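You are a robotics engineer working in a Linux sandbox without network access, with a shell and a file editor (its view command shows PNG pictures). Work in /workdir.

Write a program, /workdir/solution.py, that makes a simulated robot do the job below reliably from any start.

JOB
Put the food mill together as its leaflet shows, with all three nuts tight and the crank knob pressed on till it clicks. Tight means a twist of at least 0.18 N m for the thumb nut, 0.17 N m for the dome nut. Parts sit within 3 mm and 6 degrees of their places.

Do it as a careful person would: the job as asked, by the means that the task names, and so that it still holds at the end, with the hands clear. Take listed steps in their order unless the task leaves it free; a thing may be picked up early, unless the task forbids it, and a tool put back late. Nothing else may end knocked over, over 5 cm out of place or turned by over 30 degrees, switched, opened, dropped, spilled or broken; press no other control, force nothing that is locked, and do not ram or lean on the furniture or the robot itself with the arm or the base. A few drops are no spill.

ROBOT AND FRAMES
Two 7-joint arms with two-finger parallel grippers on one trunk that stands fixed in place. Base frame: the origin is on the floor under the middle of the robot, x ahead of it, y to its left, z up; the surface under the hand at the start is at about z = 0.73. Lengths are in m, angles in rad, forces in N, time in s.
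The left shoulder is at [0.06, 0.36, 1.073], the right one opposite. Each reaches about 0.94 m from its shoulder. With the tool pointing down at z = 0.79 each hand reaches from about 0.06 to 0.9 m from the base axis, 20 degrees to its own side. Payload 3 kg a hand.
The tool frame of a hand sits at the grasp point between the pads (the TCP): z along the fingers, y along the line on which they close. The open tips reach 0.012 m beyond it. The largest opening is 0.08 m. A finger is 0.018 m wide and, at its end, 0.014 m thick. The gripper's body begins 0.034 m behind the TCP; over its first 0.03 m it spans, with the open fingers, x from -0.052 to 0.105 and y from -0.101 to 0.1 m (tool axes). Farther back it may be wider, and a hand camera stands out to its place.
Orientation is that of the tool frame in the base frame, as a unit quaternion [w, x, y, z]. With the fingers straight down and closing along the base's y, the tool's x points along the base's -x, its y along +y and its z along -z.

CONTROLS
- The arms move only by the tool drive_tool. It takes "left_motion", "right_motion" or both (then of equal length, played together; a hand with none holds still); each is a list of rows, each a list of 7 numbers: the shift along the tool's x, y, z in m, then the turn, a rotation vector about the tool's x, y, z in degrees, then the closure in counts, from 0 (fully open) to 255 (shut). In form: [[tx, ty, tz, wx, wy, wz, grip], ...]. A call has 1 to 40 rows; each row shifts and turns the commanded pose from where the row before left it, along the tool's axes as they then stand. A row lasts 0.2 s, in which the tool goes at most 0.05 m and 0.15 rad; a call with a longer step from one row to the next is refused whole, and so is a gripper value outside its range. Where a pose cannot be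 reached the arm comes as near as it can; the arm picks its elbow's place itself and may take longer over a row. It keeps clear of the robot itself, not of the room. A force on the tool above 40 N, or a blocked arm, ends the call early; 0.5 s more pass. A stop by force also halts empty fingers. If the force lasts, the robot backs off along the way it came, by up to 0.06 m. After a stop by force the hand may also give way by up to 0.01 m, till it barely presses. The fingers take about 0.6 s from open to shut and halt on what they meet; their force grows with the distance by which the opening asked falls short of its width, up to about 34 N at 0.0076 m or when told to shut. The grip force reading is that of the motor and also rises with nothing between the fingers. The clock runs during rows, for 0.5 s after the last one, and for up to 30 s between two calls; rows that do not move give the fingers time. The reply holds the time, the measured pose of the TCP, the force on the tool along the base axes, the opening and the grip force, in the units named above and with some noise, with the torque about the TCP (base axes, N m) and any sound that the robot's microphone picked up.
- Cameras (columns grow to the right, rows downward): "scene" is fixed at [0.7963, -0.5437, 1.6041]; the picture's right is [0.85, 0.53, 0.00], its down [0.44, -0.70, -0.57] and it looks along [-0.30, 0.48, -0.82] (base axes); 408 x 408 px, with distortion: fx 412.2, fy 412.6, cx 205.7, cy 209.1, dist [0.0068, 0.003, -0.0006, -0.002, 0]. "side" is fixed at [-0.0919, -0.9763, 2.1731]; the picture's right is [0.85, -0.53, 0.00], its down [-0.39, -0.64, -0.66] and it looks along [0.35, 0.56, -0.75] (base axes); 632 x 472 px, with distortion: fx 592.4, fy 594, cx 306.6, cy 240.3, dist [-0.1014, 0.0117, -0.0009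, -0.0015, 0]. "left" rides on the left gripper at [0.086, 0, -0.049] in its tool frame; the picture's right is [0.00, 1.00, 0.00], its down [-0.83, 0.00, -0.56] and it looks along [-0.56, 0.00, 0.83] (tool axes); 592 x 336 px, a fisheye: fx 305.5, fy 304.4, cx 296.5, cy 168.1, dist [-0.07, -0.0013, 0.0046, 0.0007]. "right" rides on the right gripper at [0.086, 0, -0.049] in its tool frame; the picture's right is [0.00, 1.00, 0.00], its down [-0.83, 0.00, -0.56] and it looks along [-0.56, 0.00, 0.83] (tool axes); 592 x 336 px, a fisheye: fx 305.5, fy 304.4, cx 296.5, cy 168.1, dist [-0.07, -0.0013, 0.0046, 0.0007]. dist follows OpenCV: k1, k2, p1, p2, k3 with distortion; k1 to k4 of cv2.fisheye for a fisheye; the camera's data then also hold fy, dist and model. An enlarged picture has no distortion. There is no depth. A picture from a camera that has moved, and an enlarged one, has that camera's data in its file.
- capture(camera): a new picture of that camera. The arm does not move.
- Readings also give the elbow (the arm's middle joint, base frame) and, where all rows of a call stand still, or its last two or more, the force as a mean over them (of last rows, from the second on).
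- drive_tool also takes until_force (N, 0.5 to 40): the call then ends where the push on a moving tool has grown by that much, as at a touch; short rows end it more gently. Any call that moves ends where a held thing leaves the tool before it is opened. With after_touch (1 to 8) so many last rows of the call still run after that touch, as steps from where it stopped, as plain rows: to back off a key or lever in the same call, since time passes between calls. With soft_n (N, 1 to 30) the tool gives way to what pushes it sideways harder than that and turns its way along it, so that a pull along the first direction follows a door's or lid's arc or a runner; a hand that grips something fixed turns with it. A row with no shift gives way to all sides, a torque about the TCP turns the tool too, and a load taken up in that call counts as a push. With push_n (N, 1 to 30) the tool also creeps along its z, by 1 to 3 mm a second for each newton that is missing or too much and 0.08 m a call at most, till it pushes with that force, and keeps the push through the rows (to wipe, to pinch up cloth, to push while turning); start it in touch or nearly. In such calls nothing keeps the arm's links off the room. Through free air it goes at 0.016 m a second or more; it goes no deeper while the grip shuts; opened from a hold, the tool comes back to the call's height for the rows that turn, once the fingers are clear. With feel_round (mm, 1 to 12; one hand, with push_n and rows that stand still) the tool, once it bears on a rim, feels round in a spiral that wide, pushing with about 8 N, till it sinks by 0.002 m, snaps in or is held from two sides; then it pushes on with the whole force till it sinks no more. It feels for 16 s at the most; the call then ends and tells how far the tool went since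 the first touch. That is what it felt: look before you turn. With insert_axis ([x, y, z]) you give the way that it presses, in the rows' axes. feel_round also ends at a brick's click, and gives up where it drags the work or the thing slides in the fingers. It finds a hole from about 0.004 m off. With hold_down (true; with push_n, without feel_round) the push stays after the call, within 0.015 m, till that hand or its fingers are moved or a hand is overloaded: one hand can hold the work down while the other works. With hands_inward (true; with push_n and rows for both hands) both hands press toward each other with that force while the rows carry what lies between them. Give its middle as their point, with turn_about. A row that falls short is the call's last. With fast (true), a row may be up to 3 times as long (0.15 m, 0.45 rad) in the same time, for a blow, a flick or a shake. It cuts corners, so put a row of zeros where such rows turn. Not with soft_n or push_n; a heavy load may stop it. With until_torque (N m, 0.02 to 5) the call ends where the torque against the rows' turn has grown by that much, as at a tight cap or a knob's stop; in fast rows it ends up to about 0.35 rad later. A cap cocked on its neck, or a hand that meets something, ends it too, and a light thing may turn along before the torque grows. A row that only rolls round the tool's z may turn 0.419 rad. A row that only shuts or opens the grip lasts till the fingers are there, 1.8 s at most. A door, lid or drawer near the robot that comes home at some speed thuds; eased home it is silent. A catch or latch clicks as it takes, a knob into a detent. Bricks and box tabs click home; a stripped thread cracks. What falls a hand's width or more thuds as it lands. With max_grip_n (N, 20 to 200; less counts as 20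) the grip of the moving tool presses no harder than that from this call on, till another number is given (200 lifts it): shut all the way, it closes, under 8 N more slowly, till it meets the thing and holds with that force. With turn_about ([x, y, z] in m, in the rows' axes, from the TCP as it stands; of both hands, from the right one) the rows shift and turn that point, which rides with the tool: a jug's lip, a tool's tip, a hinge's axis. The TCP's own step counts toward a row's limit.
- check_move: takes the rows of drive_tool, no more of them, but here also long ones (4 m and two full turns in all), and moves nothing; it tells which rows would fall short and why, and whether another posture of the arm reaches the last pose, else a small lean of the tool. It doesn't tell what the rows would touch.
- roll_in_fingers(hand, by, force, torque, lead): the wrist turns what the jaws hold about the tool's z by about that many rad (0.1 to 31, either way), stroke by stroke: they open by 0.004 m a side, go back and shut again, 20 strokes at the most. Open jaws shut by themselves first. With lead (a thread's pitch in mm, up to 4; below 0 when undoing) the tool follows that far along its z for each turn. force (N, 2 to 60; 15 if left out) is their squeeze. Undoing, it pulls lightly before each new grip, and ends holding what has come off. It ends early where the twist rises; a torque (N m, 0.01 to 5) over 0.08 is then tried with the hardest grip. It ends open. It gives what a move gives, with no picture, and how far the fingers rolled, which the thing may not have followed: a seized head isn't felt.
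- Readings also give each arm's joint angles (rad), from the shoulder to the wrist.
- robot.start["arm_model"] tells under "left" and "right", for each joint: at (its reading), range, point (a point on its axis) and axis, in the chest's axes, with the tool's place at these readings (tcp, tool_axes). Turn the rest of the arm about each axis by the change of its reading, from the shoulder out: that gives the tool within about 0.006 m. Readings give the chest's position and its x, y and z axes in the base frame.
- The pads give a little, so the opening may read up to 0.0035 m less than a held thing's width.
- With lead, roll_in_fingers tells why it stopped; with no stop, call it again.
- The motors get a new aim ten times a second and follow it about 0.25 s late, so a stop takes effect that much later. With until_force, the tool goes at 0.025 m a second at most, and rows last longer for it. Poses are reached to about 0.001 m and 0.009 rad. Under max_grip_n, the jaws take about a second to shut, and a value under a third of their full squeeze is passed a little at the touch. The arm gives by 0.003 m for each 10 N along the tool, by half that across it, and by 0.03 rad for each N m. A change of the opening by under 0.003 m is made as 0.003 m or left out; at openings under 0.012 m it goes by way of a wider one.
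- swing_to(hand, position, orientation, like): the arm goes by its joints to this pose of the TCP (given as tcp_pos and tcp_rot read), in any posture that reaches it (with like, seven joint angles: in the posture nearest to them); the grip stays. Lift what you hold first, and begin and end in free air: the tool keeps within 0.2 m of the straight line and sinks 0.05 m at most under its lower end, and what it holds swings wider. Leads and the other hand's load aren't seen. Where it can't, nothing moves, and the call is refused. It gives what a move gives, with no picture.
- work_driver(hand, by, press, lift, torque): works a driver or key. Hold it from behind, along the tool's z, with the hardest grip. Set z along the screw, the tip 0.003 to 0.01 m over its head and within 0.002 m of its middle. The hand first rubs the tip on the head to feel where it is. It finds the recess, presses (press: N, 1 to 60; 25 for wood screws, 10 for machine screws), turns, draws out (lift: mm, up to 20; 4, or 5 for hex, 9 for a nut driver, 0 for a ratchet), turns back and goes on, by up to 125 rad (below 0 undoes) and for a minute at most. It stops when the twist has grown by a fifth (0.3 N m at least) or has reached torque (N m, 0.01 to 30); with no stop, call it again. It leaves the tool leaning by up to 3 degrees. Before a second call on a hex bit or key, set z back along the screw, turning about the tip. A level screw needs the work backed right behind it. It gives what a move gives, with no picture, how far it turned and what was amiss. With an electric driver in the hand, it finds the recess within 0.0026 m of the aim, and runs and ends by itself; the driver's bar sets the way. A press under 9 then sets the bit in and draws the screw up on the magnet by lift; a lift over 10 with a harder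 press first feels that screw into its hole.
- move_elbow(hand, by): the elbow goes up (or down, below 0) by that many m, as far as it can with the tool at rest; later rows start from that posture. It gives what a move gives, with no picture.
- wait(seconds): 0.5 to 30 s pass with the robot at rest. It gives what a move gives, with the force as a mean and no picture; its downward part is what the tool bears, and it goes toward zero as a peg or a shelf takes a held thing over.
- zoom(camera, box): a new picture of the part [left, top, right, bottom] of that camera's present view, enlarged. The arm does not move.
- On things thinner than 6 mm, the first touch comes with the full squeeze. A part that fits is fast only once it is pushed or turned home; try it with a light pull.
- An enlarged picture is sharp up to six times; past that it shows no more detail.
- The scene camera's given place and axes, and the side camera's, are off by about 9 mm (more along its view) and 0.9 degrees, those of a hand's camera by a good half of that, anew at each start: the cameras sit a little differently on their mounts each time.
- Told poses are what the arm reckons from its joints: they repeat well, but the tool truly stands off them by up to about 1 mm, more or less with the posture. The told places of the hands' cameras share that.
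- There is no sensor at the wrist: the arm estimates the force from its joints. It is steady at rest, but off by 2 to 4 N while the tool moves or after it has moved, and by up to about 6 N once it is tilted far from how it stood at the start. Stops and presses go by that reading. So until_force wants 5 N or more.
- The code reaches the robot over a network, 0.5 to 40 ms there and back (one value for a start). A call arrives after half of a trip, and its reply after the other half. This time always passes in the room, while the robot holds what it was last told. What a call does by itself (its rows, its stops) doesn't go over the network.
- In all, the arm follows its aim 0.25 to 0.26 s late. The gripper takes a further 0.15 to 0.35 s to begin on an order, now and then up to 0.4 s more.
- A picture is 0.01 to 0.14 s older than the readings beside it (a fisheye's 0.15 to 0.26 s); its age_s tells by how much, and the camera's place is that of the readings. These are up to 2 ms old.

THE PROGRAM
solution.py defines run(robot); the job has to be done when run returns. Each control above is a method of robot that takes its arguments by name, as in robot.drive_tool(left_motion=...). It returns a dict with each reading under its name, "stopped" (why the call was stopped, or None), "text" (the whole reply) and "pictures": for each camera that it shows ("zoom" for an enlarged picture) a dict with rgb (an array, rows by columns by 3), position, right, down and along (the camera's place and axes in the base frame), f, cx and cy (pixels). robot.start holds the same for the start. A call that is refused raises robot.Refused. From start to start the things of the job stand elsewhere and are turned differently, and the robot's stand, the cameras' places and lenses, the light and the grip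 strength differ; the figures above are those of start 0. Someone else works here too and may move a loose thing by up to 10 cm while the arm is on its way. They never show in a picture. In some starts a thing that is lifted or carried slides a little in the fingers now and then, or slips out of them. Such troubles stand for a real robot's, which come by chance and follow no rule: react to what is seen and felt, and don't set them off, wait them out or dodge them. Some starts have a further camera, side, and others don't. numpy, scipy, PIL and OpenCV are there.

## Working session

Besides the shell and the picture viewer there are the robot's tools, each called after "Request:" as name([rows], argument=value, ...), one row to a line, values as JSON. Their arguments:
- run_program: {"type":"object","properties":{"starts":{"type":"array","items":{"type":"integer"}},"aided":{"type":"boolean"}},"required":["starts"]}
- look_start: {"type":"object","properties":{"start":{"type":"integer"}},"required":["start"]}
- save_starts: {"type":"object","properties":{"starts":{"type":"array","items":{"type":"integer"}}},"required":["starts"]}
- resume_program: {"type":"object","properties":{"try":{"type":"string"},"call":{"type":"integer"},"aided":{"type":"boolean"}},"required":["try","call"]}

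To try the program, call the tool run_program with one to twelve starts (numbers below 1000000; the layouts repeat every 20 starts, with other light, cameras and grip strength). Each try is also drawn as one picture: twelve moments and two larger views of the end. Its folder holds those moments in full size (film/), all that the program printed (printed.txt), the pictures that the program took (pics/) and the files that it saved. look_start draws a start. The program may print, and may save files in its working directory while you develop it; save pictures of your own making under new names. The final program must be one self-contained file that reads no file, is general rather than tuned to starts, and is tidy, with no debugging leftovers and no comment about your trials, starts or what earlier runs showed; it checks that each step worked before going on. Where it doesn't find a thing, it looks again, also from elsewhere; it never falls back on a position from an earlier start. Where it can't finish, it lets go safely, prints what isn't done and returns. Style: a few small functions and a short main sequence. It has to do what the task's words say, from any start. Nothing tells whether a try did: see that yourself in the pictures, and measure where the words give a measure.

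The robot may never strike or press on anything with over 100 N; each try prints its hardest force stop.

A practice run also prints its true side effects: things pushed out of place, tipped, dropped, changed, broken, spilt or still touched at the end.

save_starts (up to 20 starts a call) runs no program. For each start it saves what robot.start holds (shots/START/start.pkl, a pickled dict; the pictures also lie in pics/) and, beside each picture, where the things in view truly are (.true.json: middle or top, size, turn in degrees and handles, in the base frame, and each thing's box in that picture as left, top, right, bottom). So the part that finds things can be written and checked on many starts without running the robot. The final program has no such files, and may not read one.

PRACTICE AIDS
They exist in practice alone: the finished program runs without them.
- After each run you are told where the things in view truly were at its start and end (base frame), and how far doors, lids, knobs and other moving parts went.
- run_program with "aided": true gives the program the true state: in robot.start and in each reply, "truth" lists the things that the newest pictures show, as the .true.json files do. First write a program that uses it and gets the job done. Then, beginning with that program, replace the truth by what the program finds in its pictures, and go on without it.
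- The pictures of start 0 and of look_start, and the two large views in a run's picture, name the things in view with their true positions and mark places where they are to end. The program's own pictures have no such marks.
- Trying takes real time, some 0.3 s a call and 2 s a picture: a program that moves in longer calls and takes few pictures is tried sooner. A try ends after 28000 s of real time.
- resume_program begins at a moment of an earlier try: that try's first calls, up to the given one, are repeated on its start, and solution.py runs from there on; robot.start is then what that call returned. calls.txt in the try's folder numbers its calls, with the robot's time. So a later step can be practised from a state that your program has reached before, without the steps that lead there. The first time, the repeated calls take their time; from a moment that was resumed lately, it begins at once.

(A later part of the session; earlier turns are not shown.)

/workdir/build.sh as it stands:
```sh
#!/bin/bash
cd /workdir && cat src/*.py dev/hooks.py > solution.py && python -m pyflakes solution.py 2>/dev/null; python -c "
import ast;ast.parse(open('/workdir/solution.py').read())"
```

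```bash
cd /workdir && cat src/c_vision.py src/e_survey.py
```

```text
# ---------------------------------------------------------------- pictures

def sample(image, pixels):
    """The image's values at an array of (column, row) pairs; zero outside."""
    flat = pixels.reshape(-1, 2).astype(np.float32)
    padded = np.resize(flat, (len(flat) // 512 + 1, 512, 2))
    values = cv2.remap(image, padded, None, cv2.INTER_LINEAR)
    return values.reshape(-1, *image.shape[2:])[:len(flat)].reshape(pixels.shape[:-1] + image.shape[2:])


def edge_field(rgb):
    """For each pixel the edge through it: its doubled angle, with a length from 0 to 1."""
    image = cv2.GaussianBlur(np.sqrt(rgb.astype(np.float32) + 10), (0, 0), 1.0)
    gx, gy = (cv2.Sobel(image, -1, dx, 1 - dx, scale=1 / 8) for dx in (1, 0))
    strength = np.sqrt((gx ** 2 + gy ** 2).sum(2)) + 1e-6
    floor = 0.06 + 2 * np.percentile(strength, 30)
    field = np.dstack([(gx ** 2 - gy ** 2).sum(2), (2 * gx * gy).sum(2)])
    return field / (strength * np.hypot(strength, floor + cv2.GaussianBlur(strength, (0, 0), 2.5)))[..., None]


def tint_masks(rgb):
    """Where the picture has each colour, with the bench top taken as white."""
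    balanced = cv2.GaussianBlur(rgb.astype(np.float32), (0, 0), 1) / np.percentile(rgb, 88, axis=(0, 1)) + 0.02
    r, g, b = balanced.transpose(2, 0, 1)
    grey, red, yellow = b > 0.78 * r, g < 0.68 * r, b < 0.63 * g
    return {'grey': grey, 'white': grey & (g > 0.5), 'black': grey & (g < 0.5), 'red': red & ~yellow,
            'gold': yellow & ~red, 'wood': ~(grey | red | yellow)}


class View:
    """An enlarged picture, the pose of its camera, and what hides things in it."""

    def __init__(self, picture, camera, screens=()):
        self.rgb, self.camera, self.eye, self.screens = picture['rgb'], camera, camera[:3, 3], list(screens)
        self.focal, self.middle = picture['f'], np.array([picture['cx'], picture['cy']])
        self.fields, self.tints = {0: edge_field(self.rgb)}, tint_masks(self.rgb)

    def tint(self, name):
        return self.tints[name].astype(np.float32)

    def pixels(self, points):
        local = (points - self.eye) @ self.camera[:3, :3]
        return local[..., :2] / np.maximum(local[..., 2:], 1) * self.focal + self.middle

    def scale(self, point):
        """Pixels for each mm at that point."""
        return self.focal / max(30, (point - self.eye) @ self.camera[:3, 2])

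    @cached_property
    def clear(self):
        """The pixels that the hand and its load leave free."""
        mask = np.pad(np.ones(np.subtract(self.rgb.shape[:2], 2), np.float32), 1)
        faces = np.concatenate(self.screens)
        for face in self.pixels(faces[((faces - self.eye) @ self.camera[:3, 2] > 5).all(1)]):
            cv2.fillConvexPoly(mask, face.astype(np.int32), 0)
        return cv2.erode(mask, np.ones((9, 9)))

    def field(self, blur):
        """The edge field, widened to about so many pixels."""
        level = max(0, round(2 * np.log2(blur / 1.3)))
        if level not in self.fields:
            width = 2 ** (level / 2)
            wide = cv2.GaussianBlur(self.fields[0], (0, 0), 1.3 * np.sqrt(width ** 2 - 1)) * width
            self.fields[level] = wide / (1 + (wide ** 2).sum(2, keepdims=True) ** 2) ** 0.25
        return self.fields[level]

    def edges(self, shape, pose, screens=()):
        """The shape's edge points in the picture: places, normals in space, doubled angles, weights."""
        points, tangents, lengths = shape.edges(pose, self.eye, [*self.screens, *screens])
        pixels = self.pixels(points)
        inside = ((pixels > 4) & (pixels < np.array(self.rgb.shape[1::-1]) - 5)).all(1)
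        across = np.cross(tangents, unit(points - self.eye))
        x, y = unit((across @ self.camera[:3, :3])[:, :2]).T
        found = points, unit(across), np.c_[x * x - y * y, 2 * x * y], lengths * norm(across, axis=1)
        return [values[inside] for values in found]


# ---------------------------------------------------------------- fitting

LEVEL = (0, 0, 0.02, 9, 9, 0)


def nearest_edges(view, points, normals, angles, reach):
    """How far each point is from a picture edge that runs its way, and how clear that edge is."""
    scale = view.scale(points.mean(0))
    reach = max(reach, 2.5 / scale)
    steps = np.linspace(-reach, reach, 21)
    pixels = view.pixels(points[:, None] + normals[:, None] * steps[:, None])
    profile = np.einsum('ijk,ik->ij', sample(view.field(reach * scale / 6), pixels), angles)
    before, here, after = profile[:, :-2], profile[:, 1:-1], profile[:, 2:]
    peaks = ((here > before) & (here >= after)) * here.clip(0) * np.exp(-(steps[1:-1] / reach) ** 2)
    best = np.arange(len(points)), peaks.argmax(1)
    bias = (before - after)[best] / np.minimum(2 * (before - 2 * here + after)[best], -1e-9)
    offsets = steps[1 + best[1]] + bias.clip(-0.5, 0.5) * reach / 10
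    return offsets / reach, reach, (peaks[best] > 0) * ((here[best] - 0.1) / 0.4).clip(0, 1)


def refine(shape, pose, views, reach=3.0, finest=0.3, stiff=(0,) * 6, screens=()):
    """Pulls the shape onto the pictures' edges. Gives its pose and the share of its edges that are there.

    stiff holds the shifts along and the turns about the shape's own axes to their first values.
    Each picture may slip sideways a little, as the pose of its camera is not exact.
    """
    slack = [(50 / norm(view.eye - pose[:3, 3])) ** 2 if len(views) > 1 else 1e3 for view in views]
    springs = np.diag([*stiff, *np.repeat(slack, 3)])
    strayed = np.zeros(len(springs))
    for reach in [*np.geomspace(reach, finest, 7), finest, finest]:
        rows, matched, total = [], 0, 1e-9
        for view, slip, own in zip(views, strayed[6:].reshape(-1, 3), np.eye(len(views))):
            points, normals, angles, weights = view.edges(shape, shift(*slip) @ pose, screens)
            if len(points):
                offsets, span, clear = nearest_edges(view, points, normals, angles, reach)
                local, arms = normals @ pose[:3, :3], moved(inv(pose), points - slip) / shape.radius
                rows.append(np.c_[local, np.cross(arms, local), np.kron(own, normals),
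                                  offsets * span, np.full(len(points), span), clear * weights])
                matched, total = matched + (clear * (abs(offsets) < 0.6)) @ weights, total + weights.sum()
        if matched == 0:
            return pose, 0.0
        rows, step = np.concatenate(rows), 0 * strayed
        slopes, (gaps, spans, trust) = rows[:, :-3], rows[:, -3:].T
        for _ in range(4):
            weights = trust / total / (1 + (3 * (gaps - slopes @ step) / spans) ** 2) * spans.min() / spans
            step = np.linalg.solve(slopes.T * weights @ slopes + springs + 1e-5 * np.eye(len(step)),
                                   slopes.T * weights @ gaps - springs @ strayed)
        strayed += step
        pose = pose @ shift(*step[:3]) @ turn(*np.degrees(step[3:6] / shape.radius))
    return pose, matched / total


def search(shape, poses, views, offsets, blur, screens=()):
    """Slides each pose over the offsets. Gives the scores and the poses where they fit best, the best first."""
    found = []
    for pose in poses:
        scores, total = np.zeros(len(offsets)), 1e-9
        for view in views:
            points, _, angles, weights = view.edges(shape, pose, screens)
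            some = slice(None, None, len(points) // 80 + 1)
            field = view.field(blur * view.scale(pose[:3, 3]))
            values = sample(field, view.pixels(points[some] + offsets[:, None]))
            scores += values.reshape(len(offsets), -1) @ (angles * weights[:, None])[some].ravel()
            total += weights[some].sum()
        found.append((scores.max() / total, shift(*offsets[scores.argmax()]) @ pose))
    return sorted(found, key=lambda pair: -pair[0])


def cube(half, step):
    steps = np.arange(-half, half + 0.01, step)
    return grid(steps, steps, steps)


def best_fit(shape, poses, views, offsets, tries=6, **options):
    """The best pose among those near the given ones, and the share of its edges that are there."""
    def rank(pose, score):
        return moved(pose, shape.points)[:, 2].min() > TABLE - 6, score

    found = search(shape, poses, views, offsets, 1.1, options.get('screens', ()))
    starts = sorted(found, key=lambda pair: rank(pair[1], pair[0]))[-tries:]
    return max((refine(shape, pose, views, 2.5, 0.5, **options) for _, pose in starts), key=lambda fit: rank(*fit))


# ---------------------------------------------------------------- the survey of the bench

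CORNER, CELL, CELLS = np.array([200, -480]), 2.0, (380, 520)
HEIGHTS = np.r_[728:790:3, 791:1005:5]


def from_plan(view, z):
    """The homography from the bench's plan at height z to the picture."""
    lens = np.array([[view.focal, 0, view.middle[0]], [0, view.focal, view.middle[1]], [0, 0, 1]])
    return lens @ view.camera[:3, :3].T @ np.c_[(0, CELL, 0), (CELL, 0, 0), (*CORNER, z) - view.eye]


def agreement(views):
    """For each height and each cell of the plan, how well the pictures agree on a pattern there."""
    layers = []
    for view in views:
        grey = cv2.GaussianBlur(np.log(view.rgb.mean(2, dtype=np.float32) + 15), (0, 0), 1.2)
        detail = grey - cv2.GaussianBlur(grey, (0, 0), 3.5)
        detail /= np.sqrt(cv2.GaussianBlur(detail ** 2, (0, 0), 3) + 0.015 ** 2)
        layers.append(np.dstack([detail, detail ** 2, np.ones_like(detail)]) * view.clear[..., None])
    scores = []
    for z in HEIGHTS:
        total, squares, count = cv2.split(sum(
            cv2.warpPerspective(layer, from_plan(view, z), CELLS[::-1], flags=cv2.INTER_LINEAR | cv2.WARP_INVERSE_MAP)
            for view, layer in zip(views, layers)))
        scores.append(cv2.GaussianBlur((total ** 2 - squares) / np.maximum(count * (count - 1), 12), (0, 0), 1.5))
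    return np.array(scores)


def point_cloud(views):
    """Patches where the pictures agree best along their rays, and do not show bare wood behind."""
    scores = agreement(views)
    kept = scores > 0.25
    k, i, j = np.nonzero(kept)
    points = np.c_[CORNER + CELL * np.c_[i, j], HEIGHTS[k]]
    shown, best, wood = 0, 0, 0
    for view in views:
        rivals = reduce(np.maximum, (cv2.warpPerspective(score, from_plan(view, z), view.rgb.shape[1::-1])
                                     for score, z in zip(scores, HEIGHTS)))
        layers = np.dstack([view.clear, rivals, cv2.erode(view.tint('wood'), np.ones((7, 7)))])
        clear, rival, bare = sample(layers, view.pixels(points)).T
        shown, best, wood = shown + clear, best + clear * (scores[kept] > 0.9 * rival), wood + clear * bare
    kept[k, i, j] = (shown > 3.5) & (best >= 0.75 * shown) & (wood < 0.5)
    patches = ndimage.label(kept, np.ones((3, 3, 3)))[0][k, i, j]
    return points[(patches > 0) & (np.bincount(patches)[patches] > 12 + (points[:, 2] - 780).clip(0))]


def surfaces(views):
    """Points on the bare white top, on the bare boards that lie on it, and all over those boards and their ribs."""
    plan = grid(np.arange(200, 840, 4), np.arange(-440, 560, 4), (0,)).reshape(160, -1, 3)
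    wood, white = (ndimage.binary_opening(votes(views, [view.tint(tint) for view in views], plan + z * UP).T > 0.75)
                   for tint, z in (('wood', BOARD), ('white', TABLE)))
    patches = ndimage.label(white)[0]
    white &= np.bincount(patches.ravel())[patches] > 300
    top, boards, fits = np.zeros(wood.shape, np.uint8), np.zeros(wood.shape, np.uint8), []
    cv2.fillConvexPoly(top, cv2.convexHull(cv2.findNonZero(np.uint8(white))), 1)
    for outline in cv2.findContours(np.uint8(wood) & top, cv2.RETR_EXTERNAL, 1)[0]:
        (column, row), size, yaw = cv2.minAreaRect(outline)
        if min(size) > 15:
            cv2.fillConvexPoly(boards, np.int32(cv2.boxPoints(((column, row), np.add(size, 1), yaw)).round()), 1)
        if min(size) > 60:
            poses = [shift(*plan[round(row), round(column)] + BOARD * UP) @ turn(z=way - yaw) for way in range(0, 360, 90)]
            steps = np.arange(-30, 31, 1.5)
            fits.append(best_fit(PARTS_BOARD, poses, views, grid(steps, steps, (0,)), 2, stiff=LEVEL))
    ribs = np.concatenate([np.zeros((0, 3)), *[moved(pose, PARTS_BOARD.points) for pose, share in fits if share > 0.45]])
    note('board', *[x for fit in fits for x in fit])
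    return plan[white] + TABLE * UP, plan[wood & (boards > 0)] + BOARD * UP, np.r_[plan[boards > 0] + BOARD * UP, ribs]


def votes(views, masks, points):
    """For each point the share of the pictures showing it in which it falls on the mask."""
    found, shown = sum(sample(np.dstack([mask * view.clear, view.clear]), view.pixels(points))
                       for view, mask in zip(views, masks)).T
    return found / np.maximum(shown, 3.5)


def rests_like(part, pose):
    """The poses that the part may have if it lies about there, either way round."""
    tolerance = 23 if part is paddle_rotor else 180 if part.round or part is hopper else 13
    return [placed(rest, pose[:3, 3]) for rest in part.rests
            if angle(abs(unit(rest[:2, 0]) @ unit(pose[:2, 0])), 1) <= tolerance]


def likely_places(part, views, things, step):
    """The places on the bench where the pictures have the part's colour and some edges."""
    lows = [moved(rest, part.shape.points)[:, 2].min() for rest in part.rests]
    heights = np.arange(min(part.floors) - max(lows), max(part.floors) - min(lows) + 5, 9)
    places = grid(np.arange(210, 830, step), np.arange(-440, 500, step), heights)
    if part is hopper:
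        return places
    if not part.small:
        places = places[cKDTree(things).query(places)[0] < (45 if part is paddle_rotor else 16)]
    masks = [(cv2.blur(view.tint(part.tint), (19, 19)) > 0.3)
             & (cv2.blur(norm(view.field(1), axis=2), (23, 23)) > 0.06) for view in views]
    return places[votes(views, masks, places) > 0.6]


def facing(views, place):
    """The pictures that show the place best."""
    around = place + grid((-50, 0, 50), (-50, 0, 50), (0,))
    return sorted(views, key=lambda view: norm(view.eye - place) / 100 - sample(view.clear, view.pixels(around)).sum())[:5]


def tinted(part, pose, views, offsets=np.zeros(3)):
    """How well the pictures have the part's colour at that pose, or with each of the offsets."""
    masks = [view.tint(part.tint) for view in views]
    core = moved(pose, 0.8 * part.shape.points[::len(part.shape.points) // 40])
    return np.minimum(1, 0.3 + votes(views, masks, core + offsets[..., None, :]).mean(0))


def plausible(part, pose, views):
    """How well the part at that pose agrees with the pictures' colours and with lying on the bench."""
    low = moved(pose, part.shape.points)[:, 2].min()
    return 1 if part is hopper else tinted(part, pose, views) * np.interp(low, (716, 724, 752, 766), (0.5, 1, 1, 0.5))


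def sightings(part, views, things, emptied):
    """The poses at which the survey may show the part, the likeliest first."""
    step = 3.5 + part.shape.radius / 25
    places = likely_places(part, views, things, step)
    tiles, rough = places[:, :2] // 110, []
    for tile in np.unique(tiles, axis=0):
        some = places[(tiles == tile).all(1)]
        middle = some.mean(0)
        rough += search(part.shape, [placed(sketch, middle) for sketch in part.sketches], facing(views, middle),
                        some - middle, 0.5 * step)
    if part.small:
        rough = [search(part.shape, [placed(sketch, pose[:3, 3]) for sketch in part.sketches],
                        facing(views, pose[:3, 3]), cube(4.5, 1.5), 0.8)[0] for pose in distinct(rough, emptied)[:40]]
    elif part is not hopper:
        fits = [refine(part.shape, pose, facing(views, pose[:3, 3]), step, 0.8) for pose in distinct(rough, emptied)[:20]]
        rough = [(share * plausible(part, pose, views), pose) for pose, share in fits]
    found = []
    for pose in distinct(rough, emptied)[:8 if part.small else 3]:
        pose, share = best_fit(part.shape, [pose, *rests_like(part, pose)], facing(views, pose[:3, 3]),
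                               cube(1.5 * step, step / 2), 3)
        found.append((share * plausible(part, pose, views), pose))
    note('sightings', part.name, [(round(float(s), 2), *p[:3, 3].round().astype(int).tolist()) for s, p in sorted(found, key=lambda f: -f[0])[:4]])
    return distinct(found, emptied)


def distinct(scored, taken, spacing=17):
    """The best of the scored poses at each place that is not taken."""
    poses = []
    for _, pose in sorted(scored, key=lambda pair: -pair[0]):
        if all(norm(pose[:2, 3] - other[:2, 3]) > spacing for other in [*poses, *taken]):
            poses.append(pose)
    return poses


def columns(points):
    """The points, thinned out, and the space under them."""
    points = np.concatenate([points[points[:, 2] - drop > BOARD * (drop > 0)] - (0, 0, drop) for drop in range(0, 260, 14)])
    return points[np.unique(points // (4, 4, 4), axis=0, return_index=True)[1]]
```

```bash
cd /workdir && cat src/f_bench.py src/g_handling.py
```

```text
# ---------------------------------------------------------------- what the robot knows

class Bench:
    """The two hands, the latest survey, and the mill with the parts that are on it."""

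    def __init__(self, robot):
        self.hands = self.right, self.left = Hand(robot, 'right'), Hand(robot, 'left')
        self.mill, self.fitted, self.misses = None, {hopper: np.eye(4)}, []
        self.turns = itertools.cycle((0, 10, 20))  # so that a second look is not the same as the first

    def use(self, hand):
        """Gets the other hand out of the way."""
        (self.left if hand is self.right else self.right).park()
        return hand

    def survey(self):
        """Looks at the whole bench from all round, for the boards and for all that stands up."""
        self.views, self.emptied, self.sighted = [], [], {}
        for hand in sorted(self.hands, key=lambda hand: hand.side):
            middle = np.array([550, 65 + 165 * self.use(hand).sign, TABLE])
            if not hand.load:
                hand.open(80)
            for yaw in (215, 145, 75, 5, -65):
                hand.move(*hand.route(viewpoint(middle, -hand.sign * yaw, 10, 520)))
                self.views.append(hand.look(middle, 1000))
        self.bare_top, self.bare_boards, self.boards = surfaces(self.views)
        cloud = point_cloud(self.views)
        by_board = cKDTree(self.boards[:, :2]).query(cloud[:, :2])[0] < 6
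        self.things = cloud[cloud[:, 2] > np.where(by_board, BOARD, TABLE) + 7.5]
        dump('ring', self.views)
        if paddle_rotor not in self.fitted:  # its thin, mirroring shaft does not show in the cloud
            self.things = np.concatenate([self.things, moved(self.sightings(paddle_rotor)[0], ROTOR.points)])

    def sightings(self, part):
        if part not in self.sighted:
            self.sighted[part] = sightings(part, self.views, self.things, self.emptied)
        return self.sighted[part]

    def forget(self, part, pose):
        """Notes that the part no longer lies there."""
        self.things = self.without(part, pose)
        self.emptied.append(pose)

    def without(self, part, pose):
        return self.things[cKDTree(moved(pose, part.shape.points)).query(self.things)[0] > 7]

    def obstacles(self, place, part=None, pose=None):
        """Points on all things near the place, except on the part at that pose."""
        points = self.without(part, pose) if part else self.things
        if self.mill is not None:
            local = moved(inv(self.mill), points)
            points = np.concatenate([points[norm(local[:, :2], axis=1) > 118], self.mill_points(part)])
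        points = np.concatenate([columns(points[norm(points[:, :2] - place[:2], axis=1) < 330]), self.boards])
        return points[norm(points[:, :2] - place[:2], axis=1) < 330]

    def mill_points(self, but=None):
        return np.concatenate([moved(self.mill @ pose, part.shape.points)
                               for part, pose in self.fitted.items() if part is not but])

    def screens(self, *but):
        return [moved(self.mill @ pose, part.shape.faces) for part, pose in self.fitted.items() if part not in but]

    def refine_mill(self, views):
        shape = BARRED_HOPPER if cross_bar in self.fitted else HOPPER
        return refine(shape, self.mill, views, 3, 0.5, LEVEL, self.screens(hopper, cross_bar))

    def seat(self, part):
        """Where the part belongs, as its host now stands."""
        return self.mill @ self.fitted[part.host] @ inv(part.host.seat) @ part.seat


# ---------------------------------------------------------------- looking closely

def in_the_way(obstacles, eye, place, radius):
    """How many points of other things stand between the eye and a thing of that radius at the place."""
    along = (obstacles - place) @ unit(eye - place)
    aside = norm(np.cross(obstacles - place, unit(eye - place)), axis=1)
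    return ((along > radius) & (aside < 25 * (1 - along / norm(eye - place)) + 5)).sum()


def two_views(bench, hand, pose, radius, *details):
    """Pictures of the place from two sides, each followed by those of the details (place and radius)."""
    place, obstacles = pose[:3, 3], bench.obstacles(pose[:3, 3])
    options = []
    for yaw, further in grid(hand.bearing(pose) + next(bench.turns) + np.arange(-150, 181, 30), (0, 90)):
        tool = viewpoint(place, yaw, 5, (330 if radius > 45 else 210) + further)
        blocked = min(15, in_the_way(obstacles, (tool @ CAMERA)[:3, 3], place, radius))
        options.append((hand.awkward(tool) + hand.crowding(shift(z=-20) @ tool, 80, obstacles) + further / 15 + blocked, tool))
    views, sides = [], []
    for cost, tool in sorted(options, key=lambda option: option[0]):
        if cost < 45 and all(65 < angle(tool[:3, 1], side) for side in sides) and bench.use(hand).reaches(tool):
            hand.travel(tool)
            views += [hand.look(*detail) for detail in [(place, radius), *details]]
            sides.append(tool[:3, 1])
            if len(sides) == 2:
                return views
    raise Trouble('the camera cannot get a good view')


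def fit_near(part, guess, views, screens):
    """The best pose of the part near the guess, in any way that it may lie, and the share of its edges that are there."""
    poses, offsets = [guess, *rests_like(part, guess)], cube(15, 3)
    colour = tinted(part, guess, views * 2, offsets)
    rough = search(part.shape, poses[::3], views, offsets[colour > colour.max() - 0.2], 2, screens)
    return max((best_fit(part.shape, [placed(pose, start[:3, 3]) for pose in poses], views, cube(4.5, 1.5), 3, screens=screens)
                for start in distinct(rough, [], 5)[:3]), key=lambda fit: fit[1])


def inspect(bench, part, guess):
    """Measures how a loose part lies near the guess. Gives its pose, the share of its edges seen, and the pictures."""
    hand = bench.right if bench.right.stretch(placed(DOWN, guess[:3, 3])) < 700 else bench.left
    views = two_views(bench, hand, guess, part.shape.radius + 20)
    pose, share = fit_near(part, guess, views, bench.screens(part) if apart(guess, bench.mill) < 220 else ())
    if part.round:
        x, y, z = pose[:3, 2]
        pose = placed(turn(z=np.degrees(np.arctan2(y, x))) @ turn(y=angle(UP, (x, y, z))), pose[:3, 3])
    note('inspect', part.name, pose, share, views, part.shape, 'tilt', angle(UP, pose[:3, 2]), guess)
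    return pose, share, views


def locate(bench, part, last_seen):
    """Finds a loose part: where it was last seen, else where the survey shows it, else by a new survey."""
    def guesses():
        if last_seen is not None:
            yield last_seen
        else:
            yield from bench.sightings(part)[:2]
        bench.survey()
        yield from bench.sightings(part)[:5]

    for guess in guesses():
        with suppress(Trouble):
            pose, share, views = inspect(bench, part, guess)
            if share > 0.6 and tinted(part, pose, views * 2) > 0.5:
                return pose, views
    raise Trouble(f'the {part.name} is nowhere to be seen')


def look_at_mill(bench, part):
    """Measures the hopper anew. Gives the pictures, which also show the part's seat closely."""
    for attempt in range(3):
        if attempt:
            bench.survey()
        if attempt or bench.mill is None:
            bench.mill = bench.sightings(hopper)[0]
        detail = bench.seat(part)[:3, 3], np.clip(part.shape.radius + 12, 45, 75)
        views = two_views(bench, bench.right, bench.mill @ shift(-10, 0, 120), 140, detail)
        level = placed(tipping(bench.mill[:3, 2], UP) @ bench.mill, (*bench.mill[:2, 3], TABLE))
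        steps = np.arange(-18, 19, 2)
        bench.mill = search(HOPPER, [level @ turn(z=yaw) for yaw in range(-12, 13, 2)], views[::2],
                            grid(steps, steps, (0,)), 1.5)[0][1]
        bench.mill, share = bench.refine_mill(views[::2])
        note('mill', bench.mill, share, views[::2], HOPPER)
        if share > 0.45:
            return views
    raise Trouble('the hopper is nowhere to be seen')


def look_at_seat(bench, part):
    """Measures the hopper, and the part's host if that is free to turn."""
    views = look_at_mill(bench, part)
    if not part.host.round and part.host is not hopper:
        if (pose := measure(bench, part.host, views)) is None:
            raise Trouble(f'the {part.host.name} is not on its seat')
        bench.fitted[part.host] = inv(bench.mill) @ pose


def measure(bench, part, views):
    """The pose of a part on the mill, or None if it isn't there."""
    seat = bench.seat(part)
    yaws = [0] if part.round else np.arange(-180, 180, 4 * part.fold) / part.fold
    poses = [seat @ inv(part.seat) @ turn(z=yaw) @ part.seat for yaw in yaws]
    offsets = grid(np.arange(-3, 4, 1.5), np.arange(-3, 4, 1.5), np.arange(-4.5, part.proud + 7, 1.5))
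    pose, share = best_fit(part.shape, poses, views, offsets, 3, screens=bench.screens(part))
    if part.round:
        pose = placed(tipping(seat[:3, 2], pose[:3, 2]) @ seat, pose[:3, 3])
    if part is sieve_disc:  # the mirroring wall blurs its height, but lying level it can only be on the ledge
        pose = placed(seat if angle(UP, pose[:3, 2]) < 5 else pose, (*pose[:2, 3], seat[2, 3]))
    note('measure', part.name, pose, share, views, part.shape, off_seat(bench, part, pose), inv(seat) @ pose)
    return pose if share > 0.45 and angle(seat[:3, 2], pose[:3, 2]) < 12 else None


def off_seat(bench, part, pose):
    """How far the part at that pose is from its seat where it meets its host, in the seat's axes."""
    joint = np.array([-part.seat[0, 3] * (part is crank_arm), 0, 0])
    return moved(inv(bench.seat(part)) @ pose, joint) - joint


def in_hand(bench, hand):
    """Measures anew how the load lies in the fingers."""
    part, held = hand.load.part, hand.load.held
    view = hand.look(moved(hand.pose, (10, 0, 18)), min(part.shape.radius + 12, 70))
    hand.drive(hand.still(1))
    if abs(hand.opening - hand.load.width) > 4.5:
        raise Trouble(f'the {part.name} has slipped out of the fingers')
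    poses = [hand.pose @ shift(z=7.5) @ turn(y=pitch) @ shift(z=-7.5) @ held for pitch in range(-24, 25, 6)]
    offsets = grid(np.arange(-8, 8.1), [-1, 0, 1], np.arange(-4, 12.1)) @ hand.pose[:3, :3].T
    pose, share = best_fit(part.shape, poses, [view], offsets, 3, screens=bench.screens())
    if part.round:
        pose = placed(tipping((hand.pose @ held)[:3, 2], pose[:3, 2]) @ hand.pose @ held, pose[:3, 3])
    note('in hand', part.name, pose, share, [view], part.shape, inv(hand.pose) @ pose @ inv(held), hand.opening)
    if share < 0.45:
        raise Trouble(f'the {part.name} cannot be made out in the fingers')
    hand.load.held = inv(hand.pose) @ pose


# ---------------------------------------------------------------- choosing a grip

SPARE = 9  # how much wider than a part the fingers open
PITCHES = -26, 50  # how far the hand can lean with its fingertips on the bench


@dataclass
class Grip:
    """A way to take a part: the tool's pose, and the part's pose in the tool frame."""
    part: Part
    hand: Hand
    tool: np.ndarray
    held: np.ndarray
    width: float
    skew: float
    cant: float
    cost: float


def lowest_tip(tool, opening):
    return moved(tool, grid((-8, 8), (-opening / 2 - 14, opening / 2 + 14), (11.5,)))[:, 2].min()


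def grips(hand, part, pose, holds, skews, obstacles):
    """The grips on the part that lie within the hand's reach."""
    floor = moved(pose, part.shape.points)[:, 2].min() + 1
    for (hold, width), skew, cant in itertools.product(holds, skews, (0,) if part.round else (0, -8, 8, -16, 16)):
        tool = pose @ hold @ turn(y=skew) @ turn(x=cant) @ DOWN @ shift(z=-7.5)
        least = max(0, floor - lowest_tip(tool, width))
        if tool[2, 2] < -0.62 and abs(tool[2, 1]) < 0.3 and hand.stretch(tool) < 712:
            for rise in np.arange(least, 6.5, 3)[:2]:
                raised = shift(z=rise) @ tool
                cost = (2 * rise + abs(cant) + 30 * abs(tool[2, 1]) + angle(-UP, tool[:3, 2]) / 6
                        + hand.awkward(raised) + hand.crowding(raised, width + SPARE, obstacles))
                yield Grip(part, hand, raised, inv(raised) @ pose, width, skew, cant, cost)


def ways_to_fit(bench, hand, part, pose, obstacles):
    """Grips with which the part can go straight onto the mill: cost, grip, and the tool's pose there."""
    seat, mill = bench.seat(part), bench.mill_points(part)
    found = grips(hand, part, pose, part.holds, range(-part.skew, part.skew + 1, 5), obstacles)
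    for grip, yaw in itertools.product(found, np.arange(0, 360, 360 / part.fold)):
        goal = seat @ turn(z=yaw) @ inv(grip.held)
        if hand.stretch(goal) < 712:
            clear = shift(z=24 * (part is sieve_disc)) @ goal
            crowding = hand.crowding(clear, grip.width + SPARE, mill) / 2
            yield grip.cost + abs(grip.skew) / 2 + hand.awkward(goal) + crowding, grip, goal


def ways_to_lay(hand, part, pose, obstacles):
    """Grips with which the part can be laid down anew, as upright as the hand can turn it."""
    skews = range(-156, 157, 6) if part.round else range(-100, 101, 10)
    for grip in grips(hand, part, pose, [*part.holds, *part.spare_holds], skews, obstacles):
        pitch = np.clip(grip.skew, *PITCHES)
        askew = np.interp(abs(grip.skew - pitch), (part.topples / 4, part.topples * 0.7, part.topples, 96, 120), (0, 25, 100, 110, 190))
        yield grip.cost + 40 + abs(pitch) / 6 + askew, grip, None


def free_spots(bench, part, pose):
    """Places with room for the part that are handy for the right hand, each with a cost."""
    radius, spots = part.shape.radius + 18, []
    ribs = bench.boards[bench.boards[:, 2] > BOARD + 4]
    things = cKDTree(np.concatenate([bench.without(part, pose), bench.mill_points(), ribs])[:, :2])
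    for surface, dislike in ((bench.bare_boards, 0), (bench.bare_top, 15)):
        some = surface[(surface[:, :2] % 20 < 4).all(1) & (surface[:, 1] > -250)]
        bare = cKDTree(surface).query_ball_point(some, radius, return_length=True) * 16 / (np.pi * radius ** 2)
        costs = 300 * (0.96 - bare).clip(0) + things.query_ball_point(some[:, :2], radius, return_length=True) / 3
        costs += [3 * bench.right.awkward(placed(DOWN, spot)) for spot in some] + norm(some[:, :2] - (500, 0), axis=1) / 20
        spots += zip(costs + dislike, some)
    return distinct([(-cost, shift(*spot)) for cost, spot in spots], [])


def lay_poses(bench, grip):
    """The tool's poses that lay the part on a free spot where it can be taken up again, the best first."""
    hand, part, pitch, options = grip.hand, grip.part, np.clip(grip.skew, *PITCHES), []
    for rank, spot in enumerate(free_spots(bench, part, grip.tool @ grip.held)[:15]):
        obstacles = bench.obstacles(spot[:3, 3], part, grip.tool @ grip.held)
        for yaw in range(0, 360, 30):
            tool = tool_pose(spot[:3, 3], yaw, pitch) @ turn(x=-grip.cant)
            points = moved(tool @ grip.held, part.shape.points)
            tool = shift(*spot[:3, 3] - (*points[:, :2].mean(0), min(points[:, 2].min(), lowest_tip(tool, grip.width)))) @ tool
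            again = [tool_pose(tool[:3, 3], yaw, np.clip(pitch - grip.skew, *PITCHES))] if part.round else [
                tool @ grip.held @ hold @ DOWN @ shift(z=-7.5) for hold, _ in part.holds]
            costs = [hand.awkward(stop) + hand.crowding(shift(z=4) @ stop, grip.width + SPARE, obstacles)
                     for stop in (tool, *again)]
            options.append((2 * rank + costs[0] + np.mean(costs[1:]), tool))
    return [tool for _, tool in sorted(options, key=lambda option: option[0])[:20]]


def alike(grip, other):
    return grip.hand is other.hand and apart(grip.tool, other.tool) < 12 and norm(rotvec(inv(other.tool) @ grip.tool)) < 18


def plan(bench, part, pose):
    """The best grip and the tool's pose on the mill that it leads to, or None if the part must be laid down anew."""
    obstacles, options = bench.obstacles(pose[:3, 3], part, pose), []
    for hand in bench.hands:
        ways = list(ways_to_lay(hand, part, pose, obstacles))
        if hand is bench.right or part.skew:
            ways += ways_to_fit(bench, hand, part, pose, obstacles)
        options += [(cost + 5 * (hand is bench.left) + 25 * sum(alike(grip, miss) for miss in bench.misses), grip, goal)
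                    for cost, grip, goal in ways]
    failed = []
    for cost, grip, goal in sorted(options, key=lambda option: option[0]):
        if len(failed) > 12 or cost > 300:
            break
        if any(alike(grip, other) for other in failed):
            continue
        if bench.use(grip.hand).reaches(grip.tool):
            if any(grip.hand.reaches(grip.tool, end) for end in (lay_poses(bench, grip) if goal is None else [goal])):
                note('plan lay' if goal is None else 'plan fit', grip.hand.side, cost, grip.cost, grip.skew, grip.width, grip.hand.yaw_and_lean(grip.tool), len(failed))
                return grip, goal
        failed.append(grip)
    raise Trouble(f'there is no way to take the {part.name}')


# ---------------------------------------------------------------- handling

def pick(bench, grip, views):
    """Takes the part and lifts it."""
    part, hand, pose = grip.part, grip.hand, grip.tool @ grip.held
    bench.misses.append(grip)
    hand.open(grip.width + SPARE)
    hand.travel(grip.tool @ shift(z=-45))
    view = hand.look(pose[:3, 3], min(part.shape.radius + 8, 70))
    now, _ = refine(part.shape, pose, [*views, view], 2, 0.4)
    seen, share = refine(part.shape, now, [view], 1.5, 0.5)
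    note('pregrasp', part.name, now, share, [view], part.shape, now[:3, 3] - pose[:3, 3], seen[:3, 3] - now[:3, 3])
    if share < 0.45:
        raise Trouble(f'the {part.name} has been moved')
    tool = shift(*now[:3, 3] - pose[:3, 3]) @ grip.tool
    hand.move(tool @ shift(z=-22), stride=12, until_force=8)
    hand.feel(tool)
    note('at grasp', inv(tool) @ hand.pose)
    if apart(hand.pose, tool) > 4:
        raise Trouble(f'the fingers met something on the way to the {part.name}')
    hand.load = replace(grip, tool=hand.pose, held=inv(hand.pose) @ placed(pose, now[:3, 3]))
    hand.open(0)
    bench.forget(part, pose)
    hand.move(shift(z=30) @ hand.pose, stride=8)
    in_hand(bench, hand)
    bench.misses.clear()


def release(hand):
    """Opens the fingers and draws them back."""
    hand.open(hand.opening + SPARE + 2)
    hand.load = None
    hand.move(hand.pose @ shift(z=-25), stride=10)
    hand.move(shift(z=40) @ hand.pose)


def lay_down(hand, tools):
    """Sets the load down at the first of the tool's poses that the arm gets to, and lets go. Gives the load's pose."""
    for tool in tools:
        if hand.reaches(tool) and hand.arrives(shift(z=25) @ tool):
            hand.feel(shift(z=-4) @ tool)
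            pose = hand.pose @ hand.load.held
            note('laid', pose, hand.pose[:3, 3] - tool[:3, 3], hand.yaw_and_lean(tool))
            release(hand)
            return pose
        if hand.stopped:
            break
    raise Trouble(f'the {hand.load.part.name} cannot be laid down')


def recover(bench):
    """After trouble: puts back what is still held, and raises the hands."""
    for hand in bench.hands[::-1]:
        with suppress(Trouble):
            if hand.load and hand.opening > 2:
                lay_down(hand, [hand.load.tool])
        if hand.load:
            hand.load = None
            hand.open(hand.opening + SPARE)
        if hand.pose[2, 3] < TRAVEL:
            hand.move(hand.pose @ shift(z=-35), stride=8)
            hand.move(shift(z=max(0, TRAVEL - hand.pose[2, 3])) @ hand.pose)


def hover(bench, hand, way):
    """Carries the load to just over its seat, turned by way, and makes sure that the mill is still there."""
    part = hand.load.part
    for _ in range(3):
        seat = bench.seat(part) @ way
        hand.travel(seat @ shift(z=part.entry + (60 if part is paddle_rotor else 20)) @ inv(hand.load.held))
        in_hand(bench, hand)
        view = hand.look(moved(bench.mill, (0, 0, 60)), 1000)
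        mill, share = bench.refine_mill([view])
        note('hover', mill, share, [view], HOPPER, inv(bench.mill) @ mill)
        if share > 0.35 and apart(mill, bench.mill) < 3:
            return seat
        look_at_seat(bench, part)
    raise Trouble('the hopper does not stay in its place')


def lower_disc(bench, hand, seat):
    """Lowers the disc into the bowl as far as the rim lets the hand go."""
    goal, rim = seat @ inv(hand.load.held), bench.mill_points()
    goal = next(shift(z=rise) @ goal for rise in range(90) if gaps(shift(z=rise) @ goal, 30, rim).min(initial=9) > 2.5)
    hand.move(shift(z=12) @ goal, stride=10)
    hand.feel(goal)
    note('disc let go', inv(seat) @ hand.pose @ hand.load.held)


def sinks_in(hand, seat):
    """Touches the load down at spots that spiral out from its seat, till it goes in."""
    part, to_tool = hand.load.part, inv(hand.load.held)
    height = part.entry
    for count in range(25):
        aim = seat @ shift(*moved(turn(z=137.5 * count), (0.5 * np.sqrt(count), 0, 0)))
        hand.move(aim @ shift(z=height + 3) @ to_tool, stride=10, until_force=8)
        hand.feel(aim @ shift(z=-3) @ to_tool)
        height = (inv(seat) @ hand.pose @ hand.load.held)[2, 3]
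        note('down', count, inv(seat) @ hand.pose @ hand.load.held)
        if height < part.proud + count / 20:
            return True
        hand.move(shift(z=3) @ hand.pose)
    return False


def set_on(bench, hand, way):
    """Carries the load to the mill and sets it on its seat, turned by way."""
    part = hand.load.part
    for _ in range(3):
        seat = hover(bench, hand, way)
        if part is sieve_disc:
            return lower_disc(bench, hand, seat)
        if sinks_in(hand, seat):
            return
        hand.move(seat @ shift(z=part.entry + 20) @ inv(hand.load.held), stride=8)
        look_at_seat(bench, part)
    raise Trouble(f'the {part.name} does not go onto its seat')
```

```bash
cd /workdir && ./build.sh && wc -l solution.py && df -h /workdir | tail -1 && free -m
```

```text
1406 solution.py
/dev/vda        252G  7.7G   74G  10% /
               total        used        free      shared  buff/cache   available
Mem:            3984         366        3504          13         353        3618
Swap:              0           0           0
```

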